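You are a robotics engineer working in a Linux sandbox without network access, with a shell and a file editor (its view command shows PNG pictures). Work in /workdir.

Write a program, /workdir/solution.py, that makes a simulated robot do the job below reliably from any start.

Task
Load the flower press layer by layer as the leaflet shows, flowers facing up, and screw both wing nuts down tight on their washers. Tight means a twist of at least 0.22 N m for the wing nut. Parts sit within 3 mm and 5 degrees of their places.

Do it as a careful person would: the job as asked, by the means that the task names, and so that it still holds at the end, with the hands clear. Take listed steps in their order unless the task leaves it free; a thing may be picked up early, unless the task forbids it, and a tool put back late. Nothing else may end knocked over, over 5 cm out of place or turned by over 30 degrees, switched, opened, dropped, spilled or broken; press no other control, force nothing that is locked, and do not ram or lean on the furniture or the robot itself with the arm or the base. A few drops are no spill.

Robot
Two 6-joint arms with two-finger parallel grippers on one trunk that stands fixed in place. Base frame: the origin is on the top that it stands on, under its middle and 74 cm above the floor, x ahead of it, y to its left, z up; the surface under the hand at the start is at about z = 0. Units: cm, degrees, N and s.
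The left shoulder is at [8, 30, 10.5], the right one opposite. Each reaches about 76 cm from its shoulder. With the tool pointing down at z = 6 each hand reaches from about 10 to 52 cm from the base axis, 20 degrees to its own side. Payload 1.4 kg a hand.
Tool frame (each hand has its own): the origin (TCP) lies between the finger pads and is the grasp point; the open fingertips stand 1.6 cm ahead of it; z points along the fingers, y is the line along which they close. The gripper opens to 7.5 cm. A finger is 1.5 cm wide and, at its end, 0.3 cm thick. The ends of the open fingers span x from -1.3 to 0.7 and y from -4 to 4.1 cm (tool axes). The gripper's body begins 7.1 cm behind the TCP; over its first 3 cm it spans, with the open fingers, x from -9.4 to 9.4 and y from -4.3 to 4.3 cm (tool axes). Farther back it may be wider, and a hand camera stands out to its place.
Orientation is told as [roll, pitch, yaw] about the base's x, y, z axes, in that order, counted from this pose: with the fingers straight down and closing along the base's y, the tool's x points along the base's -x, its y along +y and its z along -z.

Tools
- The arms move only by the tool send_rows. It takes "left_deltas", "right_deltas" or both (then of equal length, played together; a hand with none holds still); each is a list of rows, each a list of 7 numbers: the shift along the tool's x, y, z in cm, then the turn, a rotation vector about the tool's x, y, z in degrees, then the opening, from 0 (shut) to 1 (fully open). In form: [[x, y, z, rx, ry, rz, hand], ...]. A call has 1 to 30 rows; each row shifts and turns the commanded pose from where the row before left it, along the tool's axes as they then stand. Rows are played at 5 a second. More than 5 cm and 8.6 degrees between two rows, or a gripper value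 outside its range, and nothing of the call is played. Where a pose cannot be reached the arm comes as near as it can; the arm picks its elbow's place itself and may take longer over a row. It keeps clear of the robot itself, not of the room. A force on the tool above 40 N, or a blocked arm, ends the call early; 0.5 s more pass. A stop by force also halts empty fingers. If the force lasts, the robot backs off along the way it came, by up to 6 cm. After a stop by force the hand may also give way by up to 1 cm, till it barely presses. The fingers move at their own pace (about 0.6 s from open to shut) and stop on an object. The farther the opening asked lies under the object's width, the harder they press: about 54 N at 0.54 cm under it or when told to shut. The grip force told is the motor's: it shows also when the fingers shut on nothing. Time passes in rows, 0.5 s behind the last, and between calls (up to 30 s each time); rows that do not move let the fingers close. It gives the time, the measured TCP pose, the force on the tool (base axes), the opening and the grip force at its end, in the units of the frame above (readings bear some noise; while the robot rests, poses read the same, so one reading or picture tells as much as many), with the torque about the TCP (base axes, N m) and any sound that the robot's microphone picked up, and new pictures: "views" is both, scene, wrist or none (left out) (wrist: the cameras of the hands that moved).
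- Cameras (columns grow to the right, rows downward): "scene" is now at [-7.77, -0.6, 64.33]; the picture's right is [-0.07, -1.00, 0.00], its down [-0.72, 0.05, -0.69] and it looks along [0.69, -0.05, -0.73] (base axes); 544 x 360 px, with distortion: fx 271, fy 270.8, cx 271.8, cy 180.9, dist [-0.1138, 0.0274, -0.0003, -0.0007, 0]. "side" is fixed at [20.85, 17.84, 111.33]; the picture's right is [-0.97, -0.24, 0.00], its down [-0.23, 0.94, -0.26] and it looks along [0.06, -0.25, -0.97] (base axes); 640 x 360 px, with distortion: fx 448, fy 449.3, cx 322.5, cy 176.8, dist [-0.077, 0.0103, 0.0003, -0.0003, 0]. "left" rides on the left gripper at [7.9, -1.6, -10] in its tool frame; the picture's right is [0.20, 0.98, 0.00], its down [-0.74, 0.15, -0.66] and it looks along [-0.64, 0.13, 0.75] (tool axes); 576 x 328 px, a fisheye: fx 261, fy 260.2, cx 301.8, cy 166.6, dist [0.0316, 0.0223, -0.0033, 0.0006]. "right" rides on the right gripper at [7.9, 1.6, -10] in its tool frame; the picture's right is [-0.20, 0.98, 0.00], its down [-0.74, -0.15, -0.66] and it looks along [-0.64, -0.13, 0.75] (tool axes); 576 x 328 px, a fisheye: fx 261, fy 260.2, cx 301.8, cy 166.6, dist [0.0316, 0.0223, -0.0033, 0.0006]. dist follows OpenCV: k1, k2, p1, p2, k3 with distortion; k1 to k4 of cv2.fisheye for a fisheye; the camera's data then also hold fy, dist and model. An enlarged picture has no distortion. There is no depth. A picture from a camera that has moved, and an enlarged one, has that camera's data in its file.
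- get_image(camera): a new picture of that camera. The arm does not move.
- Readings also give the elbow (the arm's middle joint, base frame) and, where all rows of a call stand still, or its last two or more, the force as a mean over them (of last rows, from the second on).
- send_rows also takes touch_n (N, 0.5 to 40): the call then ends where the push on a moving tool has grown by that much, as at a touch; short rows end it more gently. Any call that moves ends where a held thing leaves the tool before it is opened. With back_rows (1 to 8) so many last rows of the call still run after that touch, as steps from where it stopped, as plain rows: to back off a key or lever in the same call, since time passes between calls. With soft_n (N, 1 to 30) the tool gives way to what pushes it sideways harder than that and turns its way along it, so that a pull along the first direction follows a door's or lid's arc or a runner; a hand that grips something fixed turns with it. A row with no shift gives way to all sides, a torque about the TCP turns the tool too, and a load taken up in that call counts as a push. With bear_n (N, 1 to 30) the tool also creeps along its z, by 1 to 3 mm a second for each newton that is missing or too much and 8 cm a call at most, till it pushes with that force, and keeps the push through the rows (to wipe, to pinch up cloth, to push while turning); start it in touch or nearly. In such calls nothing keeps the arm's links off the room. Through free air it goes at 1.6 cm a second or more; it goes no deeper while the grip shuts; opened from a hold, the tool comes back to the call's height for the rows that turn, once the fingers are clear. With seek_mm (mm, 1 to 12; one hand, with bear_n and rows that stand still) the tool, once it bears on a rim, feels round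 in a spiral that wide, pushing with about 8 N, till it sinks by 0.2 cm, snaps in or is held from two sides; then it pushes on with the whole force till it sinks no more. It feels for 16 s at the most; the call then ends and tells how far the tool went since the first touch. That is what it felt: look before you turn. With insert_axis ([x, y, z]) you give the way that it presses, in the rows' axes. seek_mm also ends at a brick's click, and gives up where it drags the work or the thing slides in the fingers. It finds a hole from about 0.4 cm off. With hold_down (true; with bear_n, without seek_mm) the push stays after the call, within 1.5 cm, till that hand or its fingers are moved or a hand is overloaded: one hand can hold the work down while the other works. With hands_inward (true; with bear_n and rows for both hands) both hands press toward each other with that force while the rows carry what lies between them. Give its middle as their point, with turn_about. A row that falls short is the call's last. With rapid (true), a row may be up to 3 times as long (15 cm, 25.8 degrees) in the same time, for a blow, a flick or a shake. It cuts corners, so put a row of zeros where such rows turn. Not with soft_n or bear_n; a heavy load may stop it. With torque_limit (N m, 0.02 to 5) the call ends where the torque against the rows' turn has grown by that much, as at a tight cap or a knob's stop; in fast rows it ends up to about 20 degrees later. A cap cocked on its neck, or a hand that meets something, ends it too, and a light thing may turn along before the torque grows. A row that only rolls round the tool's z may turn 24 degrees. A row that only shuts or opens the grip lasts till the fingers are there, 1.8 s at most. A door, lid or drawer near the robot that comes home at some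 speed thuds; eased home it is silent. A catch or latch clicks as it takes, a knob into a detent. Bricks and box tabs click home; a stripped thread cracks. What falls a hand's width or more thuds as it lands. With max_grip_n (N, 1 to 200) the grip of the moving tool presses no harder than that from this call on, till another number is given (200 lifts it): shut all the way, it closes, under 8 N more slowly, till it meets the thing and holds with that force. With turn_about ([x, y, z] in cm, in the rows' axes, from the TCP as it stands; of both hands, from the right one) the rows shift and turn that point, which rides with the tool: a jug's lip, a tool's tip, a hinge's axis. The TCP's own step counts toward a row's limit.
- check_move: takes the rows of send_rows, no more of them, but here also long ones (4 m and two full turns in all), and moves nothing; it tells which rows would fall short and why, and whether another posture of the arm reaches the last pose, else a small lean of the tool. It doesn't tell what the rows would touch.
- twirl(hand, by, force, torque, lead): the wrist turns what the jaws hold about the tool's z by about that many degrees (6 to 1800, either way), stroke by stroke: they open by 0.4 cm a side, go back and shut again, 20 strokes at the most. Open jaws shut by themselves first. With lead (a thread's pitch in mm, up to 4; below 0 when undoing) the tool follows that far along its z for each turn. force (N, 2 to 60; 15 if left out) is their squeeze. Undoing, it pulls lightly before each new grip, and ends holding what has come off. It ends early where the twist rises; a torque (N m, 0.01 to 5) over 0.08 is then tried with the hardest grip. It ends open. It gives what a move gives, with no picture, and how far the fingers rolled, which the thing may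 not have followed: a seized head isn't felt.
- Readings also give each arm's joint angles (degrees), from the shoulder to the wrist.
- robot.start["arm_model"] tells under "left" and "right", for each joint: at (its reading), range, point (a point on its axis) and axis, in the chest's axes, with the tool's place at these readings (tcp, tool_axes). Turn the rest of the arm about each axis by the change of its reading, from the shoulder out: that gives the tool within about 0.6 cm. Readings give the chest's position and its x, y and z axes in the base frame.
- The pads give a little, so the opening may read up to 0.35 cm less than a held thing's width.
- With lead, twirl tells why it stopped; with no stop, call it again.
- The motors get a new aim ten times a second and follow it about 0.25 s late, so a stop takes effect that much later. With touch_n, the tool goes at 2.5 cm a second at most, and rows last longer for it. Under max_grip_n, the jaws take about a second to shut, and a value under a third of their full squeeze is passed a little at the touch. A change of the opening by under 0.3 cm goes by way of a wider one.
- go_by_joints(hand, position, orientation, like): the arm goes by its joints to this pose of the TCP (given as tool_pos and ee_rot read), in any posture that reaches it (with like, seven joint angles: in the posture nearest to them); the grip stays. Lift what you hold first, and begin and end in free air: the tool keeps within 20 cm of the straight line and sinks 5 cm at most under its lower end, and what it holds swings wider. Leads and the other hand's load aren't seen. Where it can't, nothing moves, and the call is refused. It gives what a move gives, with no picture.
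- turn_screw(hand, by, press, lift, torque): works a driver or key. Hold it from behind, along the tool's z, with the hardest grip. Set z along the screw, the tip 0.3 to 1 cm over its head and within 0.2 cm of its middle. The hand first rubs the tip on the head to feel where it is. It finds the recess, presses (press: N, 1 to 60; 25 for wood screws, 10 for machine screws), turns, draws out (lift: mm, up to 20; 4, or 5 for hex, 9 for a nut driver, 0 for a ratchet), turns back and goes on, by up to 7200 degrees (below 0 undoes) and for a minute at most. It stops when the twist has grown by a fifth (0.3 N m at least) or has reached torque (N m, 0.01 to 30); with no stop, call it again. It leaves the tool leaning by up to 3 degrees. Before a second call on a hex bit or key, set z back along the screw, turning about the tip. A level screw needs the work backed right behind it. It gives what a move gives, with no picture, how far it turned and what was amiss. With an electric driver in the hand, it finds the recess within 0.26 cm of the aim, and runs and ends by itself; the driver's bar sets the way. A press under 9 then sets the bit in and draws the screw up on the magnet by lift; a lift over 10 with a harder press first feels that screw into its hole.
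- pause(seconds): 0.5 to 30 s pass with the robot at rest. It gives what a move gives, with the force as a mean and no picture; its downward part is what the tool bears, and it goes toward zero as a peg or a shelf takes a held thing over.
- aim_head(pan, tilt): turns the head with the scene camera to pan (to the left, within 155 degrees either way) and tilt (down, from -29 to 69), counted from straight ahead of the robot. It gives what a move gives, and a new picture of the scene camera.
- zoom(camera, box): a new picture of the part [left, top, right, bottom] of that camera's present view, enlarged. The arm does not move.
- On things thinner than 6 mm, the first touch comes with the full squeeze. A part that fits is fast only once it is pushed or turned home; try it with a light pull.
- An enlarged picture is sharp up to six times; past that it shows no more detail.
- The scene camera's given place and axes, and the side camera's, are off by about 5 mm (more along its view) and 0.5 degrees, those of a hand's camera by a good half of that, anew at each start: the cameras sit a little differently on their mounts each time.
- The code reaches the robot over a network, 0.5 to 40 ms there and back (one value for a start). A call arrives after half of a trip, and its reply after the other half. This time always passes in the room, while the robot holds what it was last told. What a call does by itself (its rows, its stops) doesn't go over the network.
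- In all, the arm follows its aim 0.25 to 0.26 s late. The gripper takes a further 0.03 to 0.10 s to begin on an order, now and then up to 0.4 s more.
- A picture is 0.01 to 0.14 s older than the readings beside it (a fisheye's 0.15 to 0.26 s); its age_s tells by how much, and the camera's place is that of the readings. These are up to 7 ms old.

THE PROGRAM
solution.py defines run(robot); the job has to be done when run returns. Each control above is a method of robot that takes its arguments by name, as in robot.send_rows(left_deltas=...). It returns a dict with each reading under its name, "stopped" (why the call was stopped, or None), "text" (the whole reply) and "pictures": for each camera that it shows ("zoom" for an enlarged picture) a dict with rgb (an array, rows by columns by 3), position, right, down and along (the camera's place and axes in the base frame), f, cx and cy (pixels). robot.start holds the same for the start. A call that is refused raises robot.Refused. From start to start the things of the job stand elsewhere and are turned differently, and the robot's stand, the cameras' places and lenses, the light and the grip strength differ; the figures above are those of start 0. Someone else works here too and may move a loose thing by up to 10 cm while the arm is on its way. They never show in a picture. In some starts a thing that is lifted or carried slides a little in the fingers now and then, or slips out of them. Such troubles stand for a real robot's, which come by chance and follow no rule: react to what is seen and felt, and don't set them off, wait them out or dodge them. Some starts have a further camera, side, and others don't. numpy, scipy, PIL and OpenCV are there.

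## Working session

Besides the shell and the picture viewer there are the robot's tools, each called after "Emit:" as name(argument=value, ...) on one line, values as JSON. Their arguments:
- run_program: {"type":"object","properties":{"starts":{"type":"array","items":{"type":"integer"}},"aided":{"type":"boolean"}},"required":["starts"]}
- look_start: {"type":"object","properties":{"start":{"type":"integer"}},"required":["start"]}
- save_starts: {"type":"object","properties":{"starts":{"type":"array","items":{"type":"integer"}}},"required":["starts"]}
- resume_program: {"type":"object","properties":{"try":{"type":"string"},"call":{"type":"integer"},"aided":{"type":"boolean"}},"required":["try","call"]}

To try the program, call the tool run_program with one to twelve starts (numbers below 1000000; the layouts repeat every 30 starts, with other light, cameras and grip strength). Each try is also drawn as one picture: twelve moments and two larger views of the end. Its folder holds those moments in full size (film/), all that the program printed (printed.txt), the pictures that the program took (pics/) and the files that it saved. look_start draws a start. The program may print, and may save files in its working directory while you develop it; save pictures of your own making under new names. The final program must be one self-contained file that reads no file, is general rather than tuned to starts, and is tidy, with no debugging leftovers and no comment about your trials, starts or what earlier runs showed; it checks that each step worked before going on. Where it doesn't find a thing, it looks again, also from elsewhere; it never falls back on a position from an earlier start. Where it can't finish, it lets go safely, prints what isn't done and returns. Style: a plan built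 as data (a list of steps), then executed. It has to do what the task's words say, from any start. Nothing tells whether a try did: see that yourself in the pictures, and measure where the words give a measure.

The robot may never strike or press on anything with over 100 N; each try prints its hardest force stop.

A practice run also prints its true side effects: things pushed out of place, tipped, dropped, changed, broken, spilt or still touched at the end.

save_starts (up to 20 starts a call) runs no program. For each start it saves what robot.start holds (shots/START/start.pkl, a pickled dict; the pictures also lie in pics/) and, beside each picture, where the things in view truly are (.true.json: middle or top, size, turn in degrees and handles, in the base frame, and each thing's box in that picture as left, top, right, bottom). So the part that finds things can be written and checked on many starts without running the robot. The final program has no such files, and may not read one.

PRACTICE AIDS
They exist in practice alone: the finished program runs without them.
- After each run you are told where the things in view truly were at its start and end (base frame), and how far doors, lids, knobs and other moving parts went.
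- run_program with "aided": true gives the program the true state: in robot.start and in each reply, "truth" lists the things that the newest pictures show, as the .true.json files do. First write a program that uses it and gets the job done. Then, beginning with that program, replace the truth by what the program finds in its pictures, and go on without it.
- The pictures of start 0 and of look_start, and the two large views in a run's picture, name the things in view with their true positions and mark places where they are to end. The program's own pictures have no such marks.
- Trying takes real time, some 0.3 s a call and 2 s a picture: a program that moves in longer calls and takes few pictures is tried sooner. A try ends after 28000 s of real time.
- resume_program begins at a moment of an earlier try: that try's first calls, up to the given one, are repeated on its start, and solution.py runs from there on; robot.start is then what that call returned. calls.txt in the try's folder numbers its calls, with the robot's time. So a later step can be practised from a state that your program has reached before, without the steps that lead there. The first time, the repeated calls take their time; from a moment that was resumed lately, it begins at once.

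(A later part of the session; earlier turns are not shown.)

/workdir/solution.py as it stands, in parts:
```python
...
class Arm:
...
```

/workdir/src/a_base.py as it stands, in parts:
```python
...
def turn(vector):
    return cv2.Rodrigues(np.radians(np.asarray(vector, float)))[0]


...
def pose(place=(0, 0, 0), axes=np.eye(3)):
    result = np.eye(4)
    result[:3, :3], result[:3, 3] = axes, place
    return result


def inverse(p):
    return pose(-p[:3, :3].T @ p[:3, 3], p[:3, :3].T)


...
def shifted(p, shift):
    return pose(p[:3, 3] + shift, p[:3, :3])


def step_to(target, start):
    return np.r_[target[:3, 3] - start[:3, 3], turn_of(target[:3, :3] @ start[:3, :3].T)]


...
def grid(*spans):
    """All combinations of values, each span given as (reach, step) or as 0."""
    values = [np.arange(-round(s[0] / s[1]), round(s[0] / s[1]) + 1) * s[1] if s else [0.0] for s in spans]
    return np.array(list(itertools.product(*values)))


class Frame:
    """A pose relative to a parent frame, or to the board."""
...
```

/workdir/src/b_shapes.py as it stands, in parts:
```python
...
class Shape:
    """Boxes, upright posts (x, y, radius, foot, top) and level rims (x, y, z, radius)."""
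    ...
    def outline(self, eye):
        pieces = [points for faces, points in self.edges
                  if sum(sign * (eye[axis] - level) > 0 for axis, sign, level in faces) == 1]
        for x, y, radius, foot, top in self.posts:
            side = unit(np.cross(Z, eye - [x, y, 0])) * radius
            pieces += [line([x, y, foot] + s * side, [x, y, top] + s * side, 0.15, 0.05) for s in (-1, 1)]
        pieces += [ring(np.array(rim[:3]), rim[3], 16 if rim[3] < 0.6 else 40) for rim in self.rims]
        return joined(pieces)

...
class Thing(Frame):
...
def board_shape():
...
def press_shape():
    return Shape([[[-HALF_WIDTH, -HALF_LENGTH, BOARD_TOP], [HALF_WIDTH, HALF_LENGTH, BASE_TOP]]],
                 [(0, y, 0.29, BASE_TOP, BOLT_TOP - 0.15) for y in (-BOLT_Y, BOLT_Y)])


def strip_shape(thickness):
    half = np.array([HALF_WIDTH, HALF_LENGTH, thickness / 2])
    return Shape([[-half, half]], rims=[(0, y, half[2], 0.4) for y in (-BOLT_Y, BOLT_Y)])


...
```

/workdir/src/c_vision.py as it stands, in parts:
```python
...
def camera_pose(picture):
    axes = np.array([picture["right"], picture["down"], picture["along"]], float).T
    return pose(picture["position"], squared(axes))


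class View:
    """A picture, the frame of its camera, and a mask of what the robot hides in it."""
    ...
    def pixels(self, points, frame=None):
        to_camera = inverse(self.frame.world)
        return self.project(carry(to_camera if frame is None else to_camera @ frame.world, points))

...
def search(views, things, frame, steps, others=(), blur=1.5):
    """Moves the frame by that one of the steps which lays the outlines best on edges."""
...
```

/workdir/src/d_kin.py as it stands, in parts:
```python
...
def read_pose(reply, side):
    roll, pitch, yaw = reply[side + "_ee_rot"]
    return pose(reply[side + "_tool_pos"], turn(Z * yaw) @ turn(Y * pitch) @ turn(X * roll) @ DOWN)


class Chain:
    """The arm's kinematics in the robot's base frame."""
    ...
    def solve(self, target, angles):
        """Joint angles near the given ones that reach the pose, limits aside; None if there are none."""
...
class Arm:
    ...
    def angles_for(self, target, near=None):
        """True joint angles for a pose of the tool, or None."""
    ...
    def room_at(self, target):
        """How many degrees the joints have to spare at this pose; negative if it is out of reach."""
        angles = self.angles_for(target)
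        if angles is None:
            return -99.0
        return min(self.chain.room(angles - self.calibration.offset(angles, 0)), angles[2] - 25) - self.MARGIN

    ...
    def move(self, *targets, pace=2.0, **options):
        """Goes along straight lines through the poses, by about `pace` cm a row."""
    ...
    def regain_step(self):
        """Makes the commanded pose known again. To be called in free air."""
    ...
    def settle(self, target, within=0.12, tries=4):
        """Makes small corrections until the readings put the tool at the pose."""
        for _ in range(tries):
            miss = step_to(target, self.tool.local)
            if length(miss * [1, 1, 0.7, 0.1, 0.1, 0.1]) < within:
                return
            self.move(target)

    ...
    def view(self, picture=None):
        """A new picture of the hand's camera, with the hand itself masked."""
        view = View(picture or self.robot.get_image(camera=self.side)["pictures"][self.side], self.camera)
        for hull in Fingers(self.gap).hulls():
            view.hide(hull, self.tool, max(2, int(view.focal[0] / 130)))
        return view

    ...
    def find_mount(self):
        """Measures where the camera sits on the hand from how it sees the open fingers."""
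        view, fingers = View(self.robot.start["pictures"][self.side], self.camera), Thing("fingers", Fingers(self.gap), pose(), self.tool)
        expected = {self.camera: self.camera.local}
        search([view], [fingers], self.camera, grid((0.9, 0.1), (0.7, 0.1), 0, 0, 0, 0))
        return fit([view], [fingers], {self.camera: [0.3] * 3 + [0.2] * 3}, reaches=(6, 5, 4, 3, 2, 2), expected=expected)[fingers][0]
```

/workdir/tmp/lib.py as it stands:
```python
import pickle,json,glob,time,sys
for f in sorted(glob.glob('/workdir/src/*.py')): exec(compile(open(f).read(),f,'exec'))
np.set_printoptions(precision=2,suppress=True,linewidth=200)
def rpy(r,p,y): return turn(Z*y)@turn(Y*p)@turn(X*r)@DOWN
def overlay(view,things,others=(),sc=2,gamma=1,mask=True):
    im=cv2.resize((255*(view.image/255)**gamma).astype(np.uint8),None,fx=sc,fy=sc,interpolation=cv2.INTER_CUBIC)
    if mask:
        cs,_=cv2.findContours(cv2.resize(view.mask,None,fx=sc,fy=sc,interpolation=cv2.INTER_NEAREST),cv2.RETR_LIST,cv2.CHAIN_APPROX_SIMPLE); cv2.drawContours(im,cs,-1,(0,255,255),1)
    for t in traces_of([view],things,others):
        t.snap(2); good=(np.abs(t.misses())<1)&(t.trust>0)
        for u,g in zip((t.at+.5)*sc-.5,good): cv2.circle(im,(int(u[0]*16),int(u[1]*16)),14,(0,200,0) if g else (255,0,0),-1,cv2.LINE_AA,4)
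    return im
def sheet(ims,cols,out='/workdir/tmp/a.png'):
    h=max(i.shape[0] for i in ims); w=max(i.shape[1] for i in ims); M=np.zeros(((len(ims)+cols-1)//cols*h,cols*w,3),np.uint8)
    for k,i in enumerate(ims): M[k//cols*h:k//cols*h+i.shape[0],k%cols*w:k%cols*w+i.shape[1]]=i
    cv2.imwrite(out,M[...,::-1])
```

View /workdir/tmp/a.png

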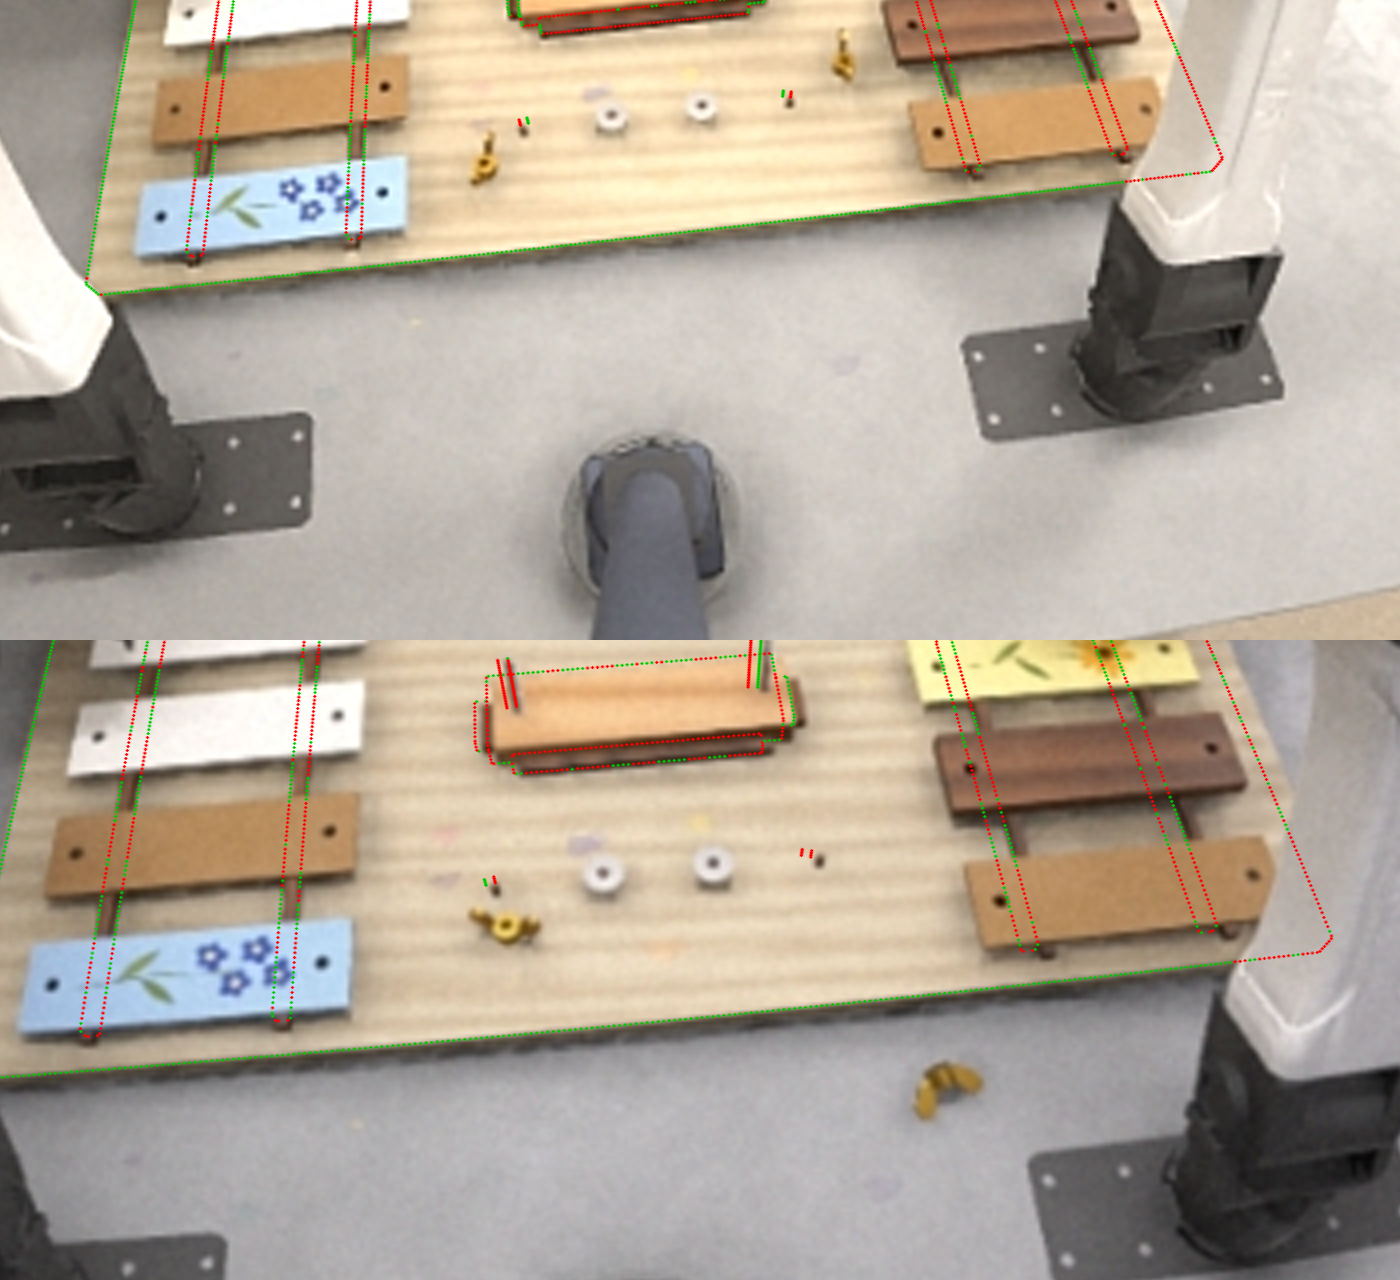

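```bash
cd /workdir; python3 - <<'E'
s=open('src/b_shapes.py').read()
s=s.replace("""        pieces = [points for faces, points in self.edges
                  if sum(sign * (eye[axis] - level) > 0 for axis, sign, level in faces) == 1]""","""        pieces = [points for faces, points in self.edges
                  if any(sign * (eye[axis] - level) > 0 for axis, sign, level in faces)]""")
open('src/b_shapes.py','w').write(s)
E
python3 tmp/c1.py | cut -c1-70
cat > dev/e5.py <<'E'
import pickle,time
np.set_printoptions(precision=2,suppress=True,linewidth=200)
def kit():
    th=[Thing('board',board_shape(),pose()),Thing('press',press_shape(),pose())]
    for x,y,t in [(-15,25.5,.4),(-6.8,25.5,.4),(1.4,25.5,.4),(9.6,25.5,.4),(-15,-25.5,.4),(-6.8,-25.5,1.2),(1.4,-25.5,.4)]: th.append(Thing('s',strip_shape(t),pose([x,y,2.6+t/2])))
    for y in(-3,3): th.append(Thing('w',Shape(rims=[(0,0,0,1.1),(0,0,0,.34)]),pose([-11,y,2.99])))
    return th
def run(robot):
    T=robot.start['truth']; c=np.array([t for t in T if t['name']=='press base'][0]['centre']); c[2]=0
    base=Frame(pose(-c)); th=kit(); log=[]
    nuts=sorted([t for t in T if t['name']=='wing nut'],key=lambda t:t['centre'][1])
    def tool(p,yaw,lean=0): return pose(p,turn(Z*yaw)@turn(Y*-lean)@DOWN)
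    for side,nut in zip(('right','left'),nuts):
        a=Arm(robot,side,base); s=a.sign; print(side,'mount',a.find_mount(),a.camera.local[:3,3]); a.regain_step()
        def look(tag,wide=False):
            p=robot.get_image(camera=side)['pictures'][side]; v=a.view(p); g=a.tool.local
            if wide:
                cam=Frame(a.camera.world); v.frame=cam
                for i in range(2):
                    search([v],th,cam,grid(0,0,0,(6,1.2),(6,1.2),(7.2,1.2)),th,3); search([v],th,cam,grid((1.5,.5),(1.5,.5),(1,.5),0,0,0),th,2.5)
                a.tool.local=cam.local@inverse(a.camera.local); v.frame=a.camera
            q=fit([v],th,{a.tool:[1]*3+[3]*3},th,(12,9,7,5,3,2,2)); good=sum(x*y for x,y in q.values())/sum(y for x,y in q.values())
            print(tag,'seen-pred',step_to(a.tool.local,g),round(good,2)); seen=a.tool.local
            if good>.55: a.fix(seen,True)
            else: a.tool.local=g
            log.append((tag,side,p,a.camera.world,a.tool.local,a.gap,nut))
        def go(t,tag):
            a.move(t); e0=step_to(t,a.tool.local); t0=a.reply['clock']; a.settle(t); print('  move',e0,'settled',step_to(t,a.tool.local),round(a.reply['clock']-t0,1),'lag',a.lag.ravel())
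            look(tag,len(a.calibration.angles)==0)
        a.move(tool([-2,s*24,12],-s*90,15)); go(tool([0,s*8,12.5],-s*90,22),'a'); go(tool([-3,s*22,8],-s*90,20),'b'); go(tool([-10,s*12,9],-s*60,0),'c')
        n=np.array(nut['centre'])-c
        for yaw,lean,h in((-s*100,0,4),(-s*40,0,4),(s*10,0,4),(-s*90,25,4.5),(-s*90,-20,5)):
            t=tool(n+[0,0,h+.5],yaw,lean)
            if a.room_at(t)<0: print('skip',yaw,lean,a.room_at(t)); continue
            go(t,'nut'); u=View(robot.start['pictures'][side],a.camera).pixels(n); u=np.clip(u,55,[520,270])
            log.append(('zoom',side,robot.zoom(camera=side,box=[int(u[0]-55),int(u[1]-55),int(u[0]+55),int(u[1]+55)])['pictures']['zoom'],a.camera.world,a.tool.local,a.gap,nut))
        a.move(shifted(a.tool.local,[0,0,4]),tool([-3,s*32,12],0))
    v=View(robot.start['pictures']['scene'],Frame(camera_pose(robot.start['pictures']['scene'])))
    for nut in nuts:
        u=v.pixels(np.array(nut['centre'])); log.append(('szoom','scene',robot.zoom(camera='scene',box=[int(u[0]-45),int(u[1]-30),int(u[0]+45),int(u[1]+30)])['pictures']['zoom'],None,None,None,nut))
    pickle.dump((c,log),open('log.pkl','wb'))
E
cat src/*.py dev/e5.py > solution.py
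```

```text
0 [ 0.01 -0.44  0.  ] -0.1 0.43 0.47 [0.54, 0.93] 1.2 [189. 173. 148.]
1 [-0.11 -0.04 -0.  ] 0.1 0.45 0.5 [0.56, 0.96] 0.7 [215. 204. 179.] [
2 [-0.34  0.27  0.  ] -0.1 0.45 0.49 [0.52, 0.97] 0.9 [205. 190. 160.]
3 [-0.15  0.08 -0.  ] -0.4 0.46 0.49 [0.59, 0.89] 0.8 [253. 226. 184.]
4 [ 0.46  2.99 -0.  ] 0.0 0.46 0.48 [0.52, 0.54] 0.7 [250. 228. 188.] 
5 [-0.24  0.24  0.  ] 0.0 0.46 0.5 [0.56, 0.94] 0.6 [234. 216. 180.] [
6 [-0.41  0.17  0.  ] -0.2 0.47 0.52 [0.55, 0.95] 0.6 [227. 213. 191.]
7 [-1.    0.56  0.  ] -0.3 0.44 0.47 [0.53, 0.97] 1.1 [226. 206. 176.]
8 [0.85 0.07 0.  ] -0.3 0.45 0.5 [0.57, 0.89] 1.1 [250. 224. 183.] [0.
9 [ 0.3   0.16 -0.  ] -0.1 0.45 0.49 [0.55, 0.97] 1.0 [212. 190. 161.]
10 [ 0.6   4.11 -0.  ] 0.5 0.44 0.45 [0.52, 0.53] 0.7 [224. 195. 153.]
11 [ 0.44  0.09 -0.  ] -0.5 0.44 0.49 [0.58, 0.95] 0.6 [188. 180. 156.
12 [ 0.48 -0.32 -0.  ] -0.2 0.43 0.47 [0.55, 0.96] 0.7 [196. 175. 150.
13 [ 0.76  3.41 -0.  ] -0.2 0.44 0.45 [0.51, 0.54] 0.5 [185. 169. 137.
14 [-1.    0.59  0.  ] -0.0 0.45 0.5 [0.54, 0.95] 0.6 [245. 223. 183.]
15 [0.18 0.63 0.  ] -0.1 0.42 0.46 [0.54, 0.87] 0.6 [199. 176. 139.] [
16 [-0.05  0.12  0.  ] 0.1 0.46 0.5 [0.62, 0.88] 0.5 [219. 203. 172.] 
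17 [0.13 0.65 0.  ] 0.2 0.44 0.49 [0.58, 0.93] 0.6 [210. 195. 164.] [0
18 [-0.15 -0.   -0.  ] -0.3 0.47 0.5 [0.63, 0.88] 0.7 [231. 202. 163.]
19 [ 0.52  3.37 -0.  ] -0.3 0.41 0.43 [0.47, 0.53] 0.6 [195. 176. 146.
20 [ 0.39  3.55 -0.  ] 0.0 0.45 0.47 [0.53, 0.59] 0.9 [217. 186. 143.]
21 [-0.38  0.15  0.  ] -0.1 0.46 0.5 [0.56, 0.97] 0.6 [218. 195. 170.]
22 [-0.6  -0.14  0.  ] -0.1 0.46 0.51 [0.64, 0.96] 0.8 [240. 210. 172.
23 [ 0.26 -0.02  0.  ] -0.6 0.45 0.48 [0.57, 0.86] 0.7 [238. 212. 181.
24 [ 0.18  0.2  -0.  ] -0.2 0.43 0.48 [0.56, 0.9] 0.6 [180. 160. 129.]
25 [ 0.11  0.61 -0.  ] 0.2 0.46 0.5 [0.57, 0.89] 0.6 [205. 194. 165.] 
26 [ 0.53  0.1  -0.  ] -0.6 0.44 0.48 [0.52, 0.94] 0.6 [217. 197. 163.
27 [ 0.61  3.31 -0.  ] 0.2 0.44 0.46 [0.54, 0.53] 0.6 [231. 202. 163.]
28 [ 0.64 -0.34 -0.  ] -0.6 0.46 0.5 [0.52, 0.97] 0.6 [240. 223. 196.]
29 [-0.14  0.24 -0.  ] -0.0 0.44 0.48 [0.56, 0.92] 0.6 [210. 190. 159.
```

Emit:
run_program(starts=[1,7,19], aided=true)

```text
start 1: the program crashed; ended at 106 s after 60 calls; force stops 0; side effects: none; picture: runs/008_start1/film.png
truly, at the start (base frame, cm): press card middle [30.7, 22.5, 2.8], turned -90.0 degrees; yellow flower sheet middle [38.9, -28.5, 2.8], turned -90.0 degrees; white blotter middle [38.9, 22.5, 2.8], turned -90.0 degrees; press card middle [22.5, -28.5, 2.8], turned -90.0 degrees; blue flower sheet middle [22.5, 22.5, 2.8], turned -90.0 degrees; white blotter middle [47.1, 22.5, 2.8], turned -90.0 degrees; press plate middle [30.7, -28.5, 3.2], turned -90.0 degrees; press washer middle [26.5, 0.0, 2.9], turned -90.0 degrees; press washer middle [26.5, -6.0, 2.9], turned -90.0 degrees; wing nut middle [22.8, 5.5, 2.9], turned 138.0 degrees; wing nut middle [15.5, -16.1, 0.7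], turned -9.0 degrees; flower press leaflet middle [63.0, 27.0, 13.3], turned -90.0 degrees; yellow painting shirt middle [62.1, -18.9, 3.8], its own corners (two of the hem, then the upper outer ends) [[64.4, -15.9, 0.5], [63.4, -21.7, 0.5], [65.3, -28.4, 0.5], [57.8, -13.9, 0.5]], the middle of its top edge [61.7, -22.4, 6.4], 18% lying open; washing basket middle [62.7, -20.0, 3.0], turned -90.0 degrees; press base middle [37.5, -3.0, 5.1], turned -90.0 degrees; drawing board middle [34.5, -3.0, 1.5], turned -90.0 degrees
truly, at the end (base frame, cm): press card middle [30.7, 22.5, 2.8], turned -90.0 degrees; yellow flower sheet middle [38.9, -28.5, 2.8], turned -90.0 degrees; white blotter middle [38.9, 22.5, 2.8], turned -90.0 degrees; press card middle [22.5, -28.5, 2.8], turned -90.0 degrees; blue flower sheet middle [22.5, 22.5, 2.8], turned -90.0 degrees; white blotter middle [47.1, 22.5, 2.8], turned -90.0 degrees; press plate middle [30.7, -28.5, 3.2], turned -90.0 degrees; press washer middle [26.5, 0.0, 2.9], turned -90.0 degrees; press washer middle [26.5, -6.0, 2.9], turned -90.0 degrees; wing nut middle [22.8, 5.5, 2.9], turned 138.0 degrees; wing nut middle [15.5, -16.1, 0.7], turned -9.0 degrees; drawing board middle [34.5, -3.0, 1.5], turned -90.0 degrees; press base middle [37.5, -3.0, 5.1], turned -90.0 degrees; flower press leaflet middle [63.0, 27.0, 13.3], turned -90.0 degrees
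ag [-1.3  -2.4  -1.46 -0.55 -1.55 -1.45  0.63  0.25  1.35 -0.1   0.86  1.12]
nut seen-pred [-0.04 -0.18 -0.08 -0.15  0.19 -0.46] 0.77
  move [-1.09 -0.65 -0.09  7.76 -2.08 41.99] settled [-0.29 -0.61 -0.01  9.34 -2.31 41.52] 13.5 lag [-1.3  -2.4   0.1  -1.8  -1.55 -1.45  1.25  0.25  1.35 -0.1   1.4   1.12]
nut seen-pred [ 0.1  -0.04 -0.01 -0.4  -0.26 -0.77] 0.79
left mount 0.9676417764064026 [  7.8   -1.97 -10.23]
  move [ 0.16 -0.05  0.13 -0.23  0.06  0.12] settled [-0.07 -0.    0.08  0.14  0.15 -0.09] 1.0 lag [-0.38 -1.18 -1.5  -0.59 -0.89 -0.6   0.35  1.35  0.67  0.96  0.6   0.53]
a seen-pred [ 0.05 -0.36  0.22  0.14 -2.83 -1.9 ] 0.89
  move [-0.14  0.17 -0.05  0.07 -0.04  0.13] settled [ 0.06 -0.    0.01  0.17  0.05 -0.01] 1.0 lag [-0.51 -1.26 -1.5  -0.53 -0.81 -0.57  0.35  1.35  0.89  0.96  0.6   0.53]
b seen-pred [ 0.03 -0.05  0.17 -0.74 -0.22 -0.03] 0.84
  move [-0.07  0.01  0.01 -0.19 -0.42  0.28] settled [-0.07  0.01  0.01 -0.19 -0.42  0.28] 0.0 lag [-0.51 -1.26 -0.77 -0.53 -0.81 -0.57  0.43  0.7   0.89  0.37  0.71  0.87]
c seen-pred [ 0.02 -0.39 -0.12 -0.3   0.33 -0.34] 0.83
  move [-0.01 -0.06  0.08 -0.24 -0.02 -0.33] settled [-0.01 -0.06  0.08 -0.24 -0.02 -0.33] 0.0 lag [-0.51 -1.3  -0.77 -0.5  -0.81 -0.79  0.48  0.7   0.77  0.37  0.61  0.87]
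nut seen-pred [-0.15 -0.11 -0.18  0.82 -0.08  0.43] 0.91
  move [ 0.23 -0.07  0.26 -0.77 -0.8  48.32] settled [ 0.17  0.26  0.68 -1.24 -1.74 64.13] 16.8 lag [-1.3  -0.8  -0.77 -0.53 -0.62 -0.79  0.48  0.7  -0.25  0.37  1.4   1.4 ]
nut seen-pred [ 0.07  0.1   0.03  0.01 -0.11 -0.25] 0.9
Traceback (most recent call last):
  File "solution.py", line 729, in run
    go(t,'nut'); u=View(robot.start['pictures'][side],a.camera).pixels(n); u=np.clip(u,55,[520,270])
    ~~^^^^^^^^^
  File "solution.py", line 722, in go
    a.move(t); e0=step_to(t,a.tool.local); t0=a.reply['clock']; a.settle(t); print('  move',e0,'settled',step_to(t,a.tool.local),round(a.reply['clock']-t0,1),'lag',a.lag.ravel())
    ~~~~~~^^^
  File "solution.py", line 581, in move
    angles = self.nearest_angles(pose(start[:3, 3] + step[:3] * share, axes), angles)
  File "solution.py", line 563, in nearest_angles
    raise Trouble(f"the {self.side} arm cannot reach far enough")
<run_path>.Trouble: the left arm cannot reach far enough

start 7: the program crashed; ended at 89 s after 56 calls; force stops 0; side effects: none; picture: runs/008_start7/film.png
truly, at the start (base frame, cm): press card middle [30.7, 22.5, 2.8], turned -90.0 degrees; yellow flower sheet middle [38.9, -28.5, 2.8], turned -90.0 degrees; white blotter middle [38.9, 22.5, 2.8], turned -90.0 degrees; press card middle [22.5, -28.5, 2.8], turned -90.0 degrees; blue flower sheet middle [22.5, 22.5, 2.8], turned -90.0 degrees; white blotter middle [47.1, 22.5, 2.8], turned -90.0 degrees; press plate middle [30.7, -28.5, 3.2], turned -90.0 degrees; press washer middle [26.5, 0.0, 2.9], turned -90.0 degrees; press washer middle [26.5, -6.0, 2.9], turned -90.0 degrees; wing nut middle [23.9, 5.4, 2.9], turned 73.0 degrees; wing nut middle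 [13.3, -16.6, 0.6], turned 113.0 degrees; flower press leaflet middle [63.0, 27.0, 13.3], turned -90.0 degrees; yellow painting shirt middle [62.1, -18.9, 3.8], its own corners (two of the hem, then the upper outer ends) [[64.4, -15.9, 0.5], [63.4, -21.7, 0.5], [65.3, -28.4, 0.5], [57.8, -13.9, 0.5]], the middle of its top edge [61.7, -22.4, 6.4], 18% lying open; washing basket middle [62.7, -20.0, 3.0], turned -90.0 degrees; press base middle [37.5, -3.0, 5.1], turned -90.0 degrees; drawing board middle [34.5, -3.0, 1.5], turned -90.0 degrees
truly, at the end (base frame, cm): press card middle [30.7, 22.5, 2.8], turned -90.0 degrees; yellow flower sheet middle [38.9, -28.5, 2.8], turned -90.0 degrees; white blotter middle [38.9, 22.5, 2.8], turned -90.0 degrees; press card middle [22.5, -28.5, 2.8], turned -90.0 degrees; blue flower sheet middle [22.5, 22.5, 2.8], turned -90.0 degrees; white blotter middle [47.1, 22.5, 2.8], turned -90.0 degrees; press plate middle [30.7, -28.5, 3.2], turned -90.0 degrees; press washer middle [26.5, 0.0, 2.9], turned -90.0 degrees; press washer middle [26.5, -6.0, 2.9], turned -90.0 degrees; wing nut middle [23.9, 5.4, 2.9], turned 73.0 degrees; wing nut middle [13.3, -16.6, 0.6], turned 113.0 degrees; drawing board middle [34.5, -3.0, 1.5], turned -90.0 degrees; press base middle [37.5, -3.0, 5.1], turned -90.0 degrees; flower press leaflet middle [63.0, 27.0, 13.3], turned -90.0 degrees
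5 lag [-1.3  -2.4   0.1  -1.8  -1.55 -1.45  1.25  0.25  1.35 -0.1   1.4   0.77]
nut seen-pred [ 0.08  0.15 -0.16 -0.44 -0.32 -1.05] 0.81
left mount 0.995015619676173 [  7.95  -1.81 -10.03]
  move [ 0.17 -0.13  0.18 -0.43 -0.04  0.25] settled [-0.01  0.02 -0.05  0.24  0.06  0.15] 0.9 lag [-0.39 -1.37 -1.36 -0.8  -0.78 -0.85  0.43  1.28  0.87  0.92  0.6   0.92]
a seen-pred [ 0.2   1.   -0.86  3.03  4.34  2.88] 0.65
  move [ 0.05 -0.08 -0.05 -0.26 -0.35 -0.03] settled [ 0.05 -0.08 -0.05 -0.26 -0.35 -0.03] 0.0 lag [-0.34 -1.44 -1.36 -1.31 -0.91 -0.73  0.43  1.28  1.15  0.92  0.6   0.92]
b seen-pred [-0.21  0.12 -0.2   0.67 -0.49  0.04] 0.85
  move [ 0.03 -0.09  0.1   0.16 -0.28  0.33] settled [ 0.02 -0.04 -0.06  0.04 -0.28 -0.46] 0.9 lag [-0.34 -1.44 -1.3  -1.31 -0.91 -0.73  0.75  1.2   1.15  0.72  1.08  1.06]
c seen-pred [ 0.13  0.51  0.12 -0.25 -1.2  -0.32] 0.86
  move [ 0.15  0.1   0.24 -0.14 -0.29 -0.02] settled [ 0.01 -0.01  0.12 -0.27 -0.14  0.26] 0.9 lag [-0.35 -1.55 -1.16 -0.96 -0.65 -0.68  0.54  0.84  0.91  0.59  0.95  1.06]
nut seen-pred [ 0.04  0.45 -0.12  0.37 -0.05  0.08] 0.9
  move [ 0.03  0.04 -0.09  0.14  0.16  0.12] settled [ 0.03  0.04 -0.09  0.14  0.16  0.12] 0.0 lag [-0.47 -1.36 -1.16 -0.96 -0.68 -0.68  0.54  0.84  0.81  0.68  0.95  0.96]
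nut seen-pred [ 0.09  0.17 -0.11  0.24 -0.17 -0.4 ] 0.75
  move [-0.1  -0.   -0.09 -0.17  0.15  0.19] settled [ 0.   -0.04  0.03  0.2  -0.28 -0.35] 1.0 lag [-0.47 -1.45 -1.16 -1.04 -0.57 -0.68  0.54  0.84  1.01  0.68  0.95  1.04]
nut seen-pred [ 0.   -0.03 -0.03  0.43 -0.09  0.5 ] 0.78
Traceback (most recent call last):
  File "solution.py", line 729, in run
    go(t,'nut'); u=View(robot.start['pictures'][side],a.camera).pixels(n); u=np.clip(u,55,[520,270])
    ~~^^^^^^^^^
  File "solution.py", line 722, in go
    a.move(t); e0=step_to(t,a.tool.local); t0=a.reply['clock']; a.settle(t); print('  move',e0,'settled',step_to(t,a.tool.local),round(a.reply['clock']-t0,1),'lag',a.lag.ravel())
    ~~~~~~^^^
  File "solution.py", line 581, in move
    angles = self.nearest_angles(pose(start[:3, 3] + step[:3] * share, axes), angles)
  File "solution.py", line 563, in nearest_angles
    raise Trouble(f"the {self.side} arm cannot reach far enough")
<run_path>.Trouble: the left arm cannot reach far enough

start 19: the program crashed; ended at 143 s after 85 calls; force stops 0; side effects: none; picture: runs/008_start19/film.png
truly, at the start (base frame, cm): press card middle [30.7, 12.5, 2.8], turned -90.0 degrees; yellow flower sheet middle [38.9, -38.5, 2.8], turned -90.0 degrees; white blotter middle [38.9, 12.5, 2.8], turned -90.0 degrees; press card middle [22.5, -38.5, 2.8], turned -90.0 degrees; blue flower sheet middle [22.5, 12.5, 2.8], turned -90.0 degrees; white blotter middle [47.1, 12.5, 2.8], turned -90.0 degrees; press plate middle [30.7, -38.5, 3.2], turned -90.0 degrees; press washer middle [26.5, -10.0, 2.9], turned -90.0 degrees; press washer middle [26.5, -16.0, 2.9], turned -90.0 degrees; wing nut middle [21.3, -2.6, 2.9], turned 73.0 degrees; wing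 nut middle [17.3, -17.6, 1.2], turned -115.0 degrees; press base middle [37.5, -13.0, 5.1], turned -90.0 degrees; drawing board middle [34.5, -13.0, 1.5], turned -90.0 degrees; yellow painting shirt middle [62.1, -28.9, 3.8], its own corners (two of the hem, then the upper outer ends) [[64.4, -25.9, 0.5], [63.4, -31.7, 0.5], [65.3, -38.4, 0.5], [57.8, -23.9, 0.5]], the middle of its top edge [61.7, -32.4, 6.4], 18% lying open; washing basket middle [62.7, -30.0, 3.0], turned -90.0 degrees; flower press leaflet middle [63.0, 17.0, 13.3], turned -90.0 degrees
truly, at the end (base frame, cm): press card middle [30.7, 12.5, 2.8], turned -90.0 degrees; yellow flower sheet middle [38.9, -38.5, 2.8], turned -90.0 degrees; white blotter middle [38.9, 12.5, 2.8], turned -90.0 degrees; press card middle [22.5, -38.5, 2.8], turned -90.0 degrees; blue flower sheet middle [22.5, 12.5, 2.8], turned -90.0 degrees; white blotter middle [47.1, 12.5, 2.8], turned -90.0 degrees; press plate middle [30.7, -38.5, 3.2], turned -90.0 degrees; press washer middle [26.5, -10.0, 2.9], turned -90.0 degrees; press washer middle [26.5, -16.0, 2.9], turned -90.0 degrees; wing nut middle [21.3, -2.6, 2.9], turned 73.0 degrees; wing nut middle [17.3, -17.6, 1.2], turned -115.0 degrees; drawing board middle [34.5, -13.0, 1.5], turned -90.0 degrees; press base middle [37.5, -13.0, 5.1], turned -90.0 degrees; flower press leaflet middle [63.0, 17.0, 13.3], turned -90.0 degrees; yellow painting shirt middle [62.1, -28.9, 3.8], its own corners (two of the hem, then the upper outer ends) [[64.4, -25.9, 0.5], [63.4, -31.7, 0.5], [65.3, -38.4, 0.5], [57.8, -23.9, 0.5]], the middle of its top edge [61.7, -32.4, 6.4], 18% lying open
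lag [-1.3  -2.4   0.1  -1.8  -1.55 -1.45  1.25  0.25  1.35 -0.1   1.4   1.12]
nut seen-pred [ 0.06  0.05 -0.11 -0.31  0.05 -0.45] 0.76
left mount 0.9873465388283361 [  7.86  -1.41 -10.02]
  move [ 0.47 -3.93 -0.14 -1.44  0.35  0.54] settled [ 1.56 -4.48  0.66 -3.23 -1.73  0.21] 6.1 lag [-0.5  -1.6  -1.5  -1.   -1.55 -1.07  1.25  1.85  0.55  1.5   0.18  1.4 ]
a seen-pred [-0.32 -0.62  0.07 -0.06 -2.7   0.39] 0.77
  move [ 0.19 -4.54 -0.56 -1.47 -0.14  0.18] settled [ 0.37 -3.82  0.15 -1.79 -0.24  0.32] 5.7 lag [ 0.3  -0.8  -1.5  -1.8  -1.55  0.15  1.25  1.85 -0.25  1.5  -0.2   1.4 ]
b seen-pred [ 0.15 -0.    0.48 -0.84 -0.38  0.22] 0.81
  move [-0.18 -6.96  0.45  1.62  0.36  6.91] settled [-0.23 -7.46  0.49  1.07  0.43  6.09] 8.5 lag [ 0.3  -0.8  -1.5  -1.8  -1.54  0.15  1.25  1.85 -0.25  1.5   0.2   1.4 ]
c seen-pred [-0.03 -0.37 -0.09 -0.14  0.23 -0.21] 0.84
  move [-0.07 -8.11  0.16  0.39  0.51  5.5 ] settled [-0.18 -8.16  0.69  0.94  0.7   6.09] 9.5 lag [ 0.3  -0.8  -1.5  -1.8  -1.55  0.15  1.25  1.85 -0.25  1.5  -0.2   1.4 ]
nut seen-pred [-0.16 -0.22 -0.13  0.28 -0.04 -0.12] 0.88
  move [-0.4  -8.04  0.61  0.64  0.43  5.98] settled [-0.1  -8.11  0.61  1.01  0.57  6.29] 8.9 lag [ 0.3  -0.8  -1.5  -1.8  -1.55  0.15  1.25  1.85 -0.25  1.5  -0.18  1.4 ]
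nut seen-pred [-0.03 -0.03  0.02  0.42 -0.06  0.14] 0.81
  move [-0.23 -8.1   0.64  0.08  0.18  6.33] settled [-0.23 -8.04  0.77  0.52  0.51  6.31] 9.1 lag [ 0.3  -0.8  -1.5  -1.8  -1.16  0.15  1.25  1.85 -0.25  1.5  -0.06  1.4 ]
nut seen-pred [-0.05  0.04  0.05 -0.08 -0.08 -0.07] 0.65
Traceback (most recent call last):
  File "solution.py", line 729, in run
    go(t,'nut'); u=View(robot.start['pictures'][side],a.camera).pixels(n); u=np.clip(u,55,[520,270])
    ~~^^^^^^^^^
  File "solution.py", line 722, in go
    a.move(t); e0=step_to(t,a.tool.local); t0=a.reply['clock']; a.settle(t); print('  move',e0,'settled',step_to(t,a.tool.local),round(a.reply['clock']-t0,1),'lag',a.lag.ravel())
    ~~~~~~^^^
  File "solution.py", line 581, in move
    angles = self.nearest_angles(pose(start[:3, 3] + step[:3] * share, axes), angles)
  File "solution.py", line 563, in nearest_angles
    raise Trouble(f"the {self.side} arm cannot reach far enough")
<run_path>.Trouble: the left arm cannot reach far enough
```

```bash
cd /workdir; cut -c1-170 runs/008_start1/printed.txt | head -22; grep -n "" runs/008_start1/calls.txt | sed -n 1,32p | cut -c1-220; grep -n "" runs/008_start19/calls.txt | sed -n 40,50p | cut -c1-300
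```

```text
right mount 0.9687476598149306 [  8.1    1.63 -10.14]
  move [ 0.17  0.16  0.25  0.13 -0.61  0.02] settled [ 0.02  0.03 -0.01  0.07 -0.06  0.2 ] 1.9 lag [-0.62 -1.38 -1.04 -0.86 -0.95 -1.03  0.57  0.87  0.83  0.7   0.81  0.5
a seen-pred [-0.19 -0.48  0.02 -0.39  1.87 -1.68] 0.85
  move [-0.13 -0.01 -0.18 -0.09  0.14  0.01] settled [ 0.01  0.03 -0.04 -0.1   0.14 -0.09] 0.9 lag [-0.5  -1.17 -1.04 -1.02 -0.85 -0.88  0.57  0.87  1.16  0.7   0.81  0.5
b seen-pred [ 0.05  0.11 -0.21  0.56 -0.08 -0.07] 0.82
  move [ 0.2   0.05  0.18 -0.14 -0.27 -0.23] settled [ 0.09 -0.03 -0.03 -0.08 -0.18 -0.03] 1.0 lag [-0.5  -1.17 -1.49 -1.02 -0.85 -0.88  0.48  1.07  1.16  0.81  1.17  0.6
c seen-pred [ 0.08 -0.09 -0.13  0.21 -0.36 -0.1 ] 0.83
  move [-0.2   0.18  0.03 -0.17  0.42 -0.07] settled [-0.07 -0.02 -0.11 -0.19  0.03  0.44] 2.8 lag [-0.38 -0.8  -1.46 -0.67 -0.72 -0.38  0.63  0.93  0.6   0.83  0.86  0.3
nut seen-pred [ 0.15 -0.52 -0.19 -0.59  0.03 -0.08] 0.81
  move [-0.09 -0.27 -0.16 -0.47  0.27 -0.57] settled [-0.01  0.06  0.01 -0.15 -0.11  0.14] 0.9 lag [-0.39 -0.8  -1.46 -0.55 -0.66 -0.38  0.63  0.93  0.86  0.83  0.86  0.7
nut seen-pred [ 0.14  0.14 -0.05 -0.32 -0.24 -0.09] 0.76
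  move [-0.    0.07  0.04  0.22 -0.15 -0.28] settled [-0.    0.07  0.04  0.22 -0.15 -0.28] 0.0 lag [-0.32 -1.02 -1.46 -0.55 -0.71 -0.38  0.63  0.93  0.91  0.66  0.86  1.1
nut seen-pred [ 0.09 -0.08 -0.01  0.21 -0.27  0.36] 0.68
  move [ 0.11  0.03  0.1  10.18 -4.16 43.23] settled [ 0.26 -0.11  0.14  9.03 -3.82 43.7 ] 14.2 lag [-1.3  -2.4  -1.46 -0.55 -1.55 -1.45  0.63  0.25  1.35 -0.1   0.86  1.
nut seen-pred [-0.04 -0.18 -0.08 -0.15  0.19 -0.46] 0.77
  move [-1.09 -0.65 -0.09  7.76 -2.08 41.99] settled [-0.29 -0.61 -0.01  9.34 -2.31 41.52] 13.5 lag [-1.3  -2.4   0.1  -1.8  -1.55 -1.45  1.25  0.25  1.35 -0.1   1.4   1.
nut seen-pred [ 0.1  -0.04 -0.01 -0.4  -0.26 -0.77] 0.79
left mount 0.9676417764064026 [  7.8   -1.97 -10.23]
  move [ 0.16 -0.05  0.13 -0.23  0.06  0.12] settled [-0.07 -0.    0.08  0.14  0.15 -0.09] 1.0 lag [-0.38 -1.18 -1.5  -0.59 -0.89 -0.6   0.35  1.35  0.67  0.96  0.6   0.5
a seen-pred [ 0.05 -0.36  0.22  0.14 -2.83 -1.9 ] 0.89
  move [-0.14  0.17 -0.05  0.07 -0.04  0.13] settled [ 0.06 -0.    0.01  0.17  0.05 -0.01] 1.0 lag [-0.51 -1.26 -1.5  -0.53 -0.81 -0.57  0.35  1.35  0.89  0.96  0.6   0.5
b seen-pred [ 0.03 -0.05  0.17 -0.74 -0.22 -0.03] 0.84
1:1 0.9 s go_by_joints
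2:2 4.9 s send_rows
3:3 7.8 s send_rows
4:4 8.8 s send_rows
5:5 9.7 s send_rows
6:6 9.8 s get_image
7:7 13.4 s send_rows
8:8 14.3 s send_rows
9:9 14.3 s get_image
10:10 17.2 s send_rows
11:11 18.2 s send_rows
12:12 18.2 s get_image
13:13 21.0 s send_rows
14:14 21.9 s send_rows
15:15 22.9 s send_rows
16:16 23.8 s send_rows
17:17 23.9 s get_image
18:18 24.1 s zoom
19:19 27.1 s send_rows
20:20 28.0 s send_rows
21:21 28.1 s get_image
22:22 28.4 s zoom
23:23 31.1 s send_rows
24:24 31.2 s get_image
25:25 31.4 s zoom
26:26 34.1 s send_rows
27:27 37.5 s send_rows
28:28 41.1 s send_rows
29:29 44.7 s send_rows
30:30 48.3 s send_rows
31:31 48.3 s get_image
32:32 48.5 s zoom
40:40 65.8 s send_rows
41:41 69.3 s send_rows
42:42 69.3 s get_image
43:43 69.6 s zoom
44:44 71.6 s send_rows
45:45 72.4 s go_by_joints
46:46 76.3 s send_rows
47:47 78.5 s send_rows
48:48 79.4 s send_rows
49:49 81.1 s send_rows
50:50 82.8 s send_rows
```

```bash
cd /workdir; cat > tmp/m1.py <<'E'
exec(open('tmp/lib.py').read())
class Mock:
    class Refused(Exception): pass
    def __init__(s,k):
        s.start=pickle.load(open(f'shots/{k}/start.pkl','rb')); s.T={h:read_pose(s.start,h) for h in('left','right')}; s.K={h:Chain(s.start['arm_model'][h],np.array(s.start['chest position'])) for h in s.T}; s.q={h:s.K[h].home for h in s.T}; s.r=dict(s.start,stopped=None)
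    def send_rows(s,**kw):
        for h in s.T:
            for row in kw.get(h+'_deltas',[]):
                s.T[h]=s.T[h]@pose(row[:3],turn(row[3:6])); s.q[h]=s.K[h].solve(s.T[h],s.q[h])
            A=s.T[h][:3,:3]@DOWN
            s.r.update({h+'_tool_pos':s.T[h][:3,3],h+'_ee_rot':np.degrees([np.arctan2(A[2,1],A[2,2]),-np.arcsin(A[2,0]),np.arctan2(A[1,0],A[0,0])]),h+'_joint angles':np.insert(s.q[h],2,0)})
        return dict(s.r)
def tool(p,yaw,lean=0): return pose(p,turn(Z*yaw)@turn(Y*-lean)@DOWN)
if __name__=='__main__':
  rb=Mock(7); c=np.array([37.5,-3,0]); a=Arm(rb,'left',Frame(pose(-c))); a.LAG=a.LAG*0; a.lag*=0; s=1; n=np.array([23.9,5.4,2.9])-c
  for yaw,lean,h in((-s*100,0,4),(-s*40,0,4),(s*10,0,4),(-s*90,25,4.5),(-s*90,-20,5)):
    t=tool(n+[0,0,h+.5],yaw,lean); print(yaw,lean,a.room_at(t),a.angles_for(t),t[:3,2]); a.move(t); print(step_to(t,a.tool.local),a.angles)
E
python3 tmp/m1.py; grep -n "" runs/008_start7/calls.txt | tail -8; cut -c1-100 runs/008_start7/printed.txt | head -18
```

```text
-100 0 19.693514615836136 [ 59.38  15.    99.19  65.81  90.   -40.62] [ 0.  0. -1.]
49:49 82.0 s zoom
50:50 85.0 s send_rows
51:51 85.0 s get_image
52:52 85.3 s zoom
53:53 88.0 s send_rows
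54:54 89.0 s send_rows
55:55 89.0 s get_image
56:56 89.3 s zoom
right mount 0.984347152996784 [ 7.81  1.61 -9.85]
  move [ 0.17  0.1   0.25  0.03 -0.24 -0.23] settled [ 0.03 -0.07  0.09 -0.03 -0.15 -0.04] 1.9 lag [
a seen-pred [ 0.02 -0.07 -0.03 -1.26 -0.73  1.12] 0.88
  move [ 0.03  0.06 -0.09  0.05  0.15  0.07] settled [ 0.03  0.06 -0.09  0.05  0.15  0.07] 0.0 lag [
b seen-pred [ 0.01  0.11 -0.    0.69 -0.36 -0.4 ] 0.84
  move [ 0.07  0.01  0.06  0.01 -0.18 -0.25] settled [ 0.07  0.01  0.06  0.01 -0.18 -0.25] 0.0 lag [
c seen-pred [ 0.09  0.12 -0.08  0.22 -0.23  0.4 ] 0.9
  move [-0.1  -0.11 -0.13 -0.12  0.05  0.5 ] settled [ 0.01  0.02  0.01 -0.25  0.23 -0.09] 0.9 lag [
nut seen-pred [ 0.01 -0.23 -0.01 -0.88  0.07 -0.18] 0.87
  move [-0.07 -0.02 -0.01  0.08 -0.   -0.26] settled [-0.07 -0.02 -0.01  0.08 -0.   -0.26] 0.0 lag [
nut seen-pred [ 0.1   0.06 -0.17 -0.51 -0.43  0.01] 0.85
  move [ 0.07  0.05 -0.02 -0.17  0.15  0.11] settled [ 0.07  0.05 -0.02 -0.17  0.15  0.11] 0.0 lag [
nut seen-pred [ 0.05 -0.01  0.04  0.23 -0.08 -0.01] 0.7
  move [ 0.12 -0.13  0.05  9.29 -3.91 41.05] settled [ 0.06 -0.19 -0.07  8.33 -2.62 41.58] 13.4 lag 
nut seen-pred [ 0.03 -0.07 -0.12 -0.17 -0.22 -0.26] 0.74
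  move [-0.78 -0.09  0.6   8.89 -2.98 40.03] settled [ 0.25  0.34  0.59 10.58 -3.47 39.55] 12.5 lag 
nut seen-pred [ 0.08  0.15 -0.16 -0.44 -0.32 -1.05] 0.81
left mount 0.995015619676173 [  7.95  -1.81 -10.03]Traceback (most recent call last):
  File "/workdir/tmp/m1.py", line 17, in <module>
    t=tool(n+[0,0,h+.5],yaw,lean); print(yaw,lean,a.room_at(t),a.angles_for(t),t[:3,2]); a.move(t); print(step_to(t,a.tool.local),a.angles)
                                                                                         ~~~~~~^^^
  File "/workdir/src/d_kin.py", line 166, in move
    angles = self.nearest_angles(pose(start[:3, 3] + step[:3] * share, axes), angles)
  File "/workdir/src/d_kin.py", line 148, in nearest_angles
    raise Trouble(f"the {self.side} arm cannot reach far enough")
Trouble: the left arm cannot reach far enough
```

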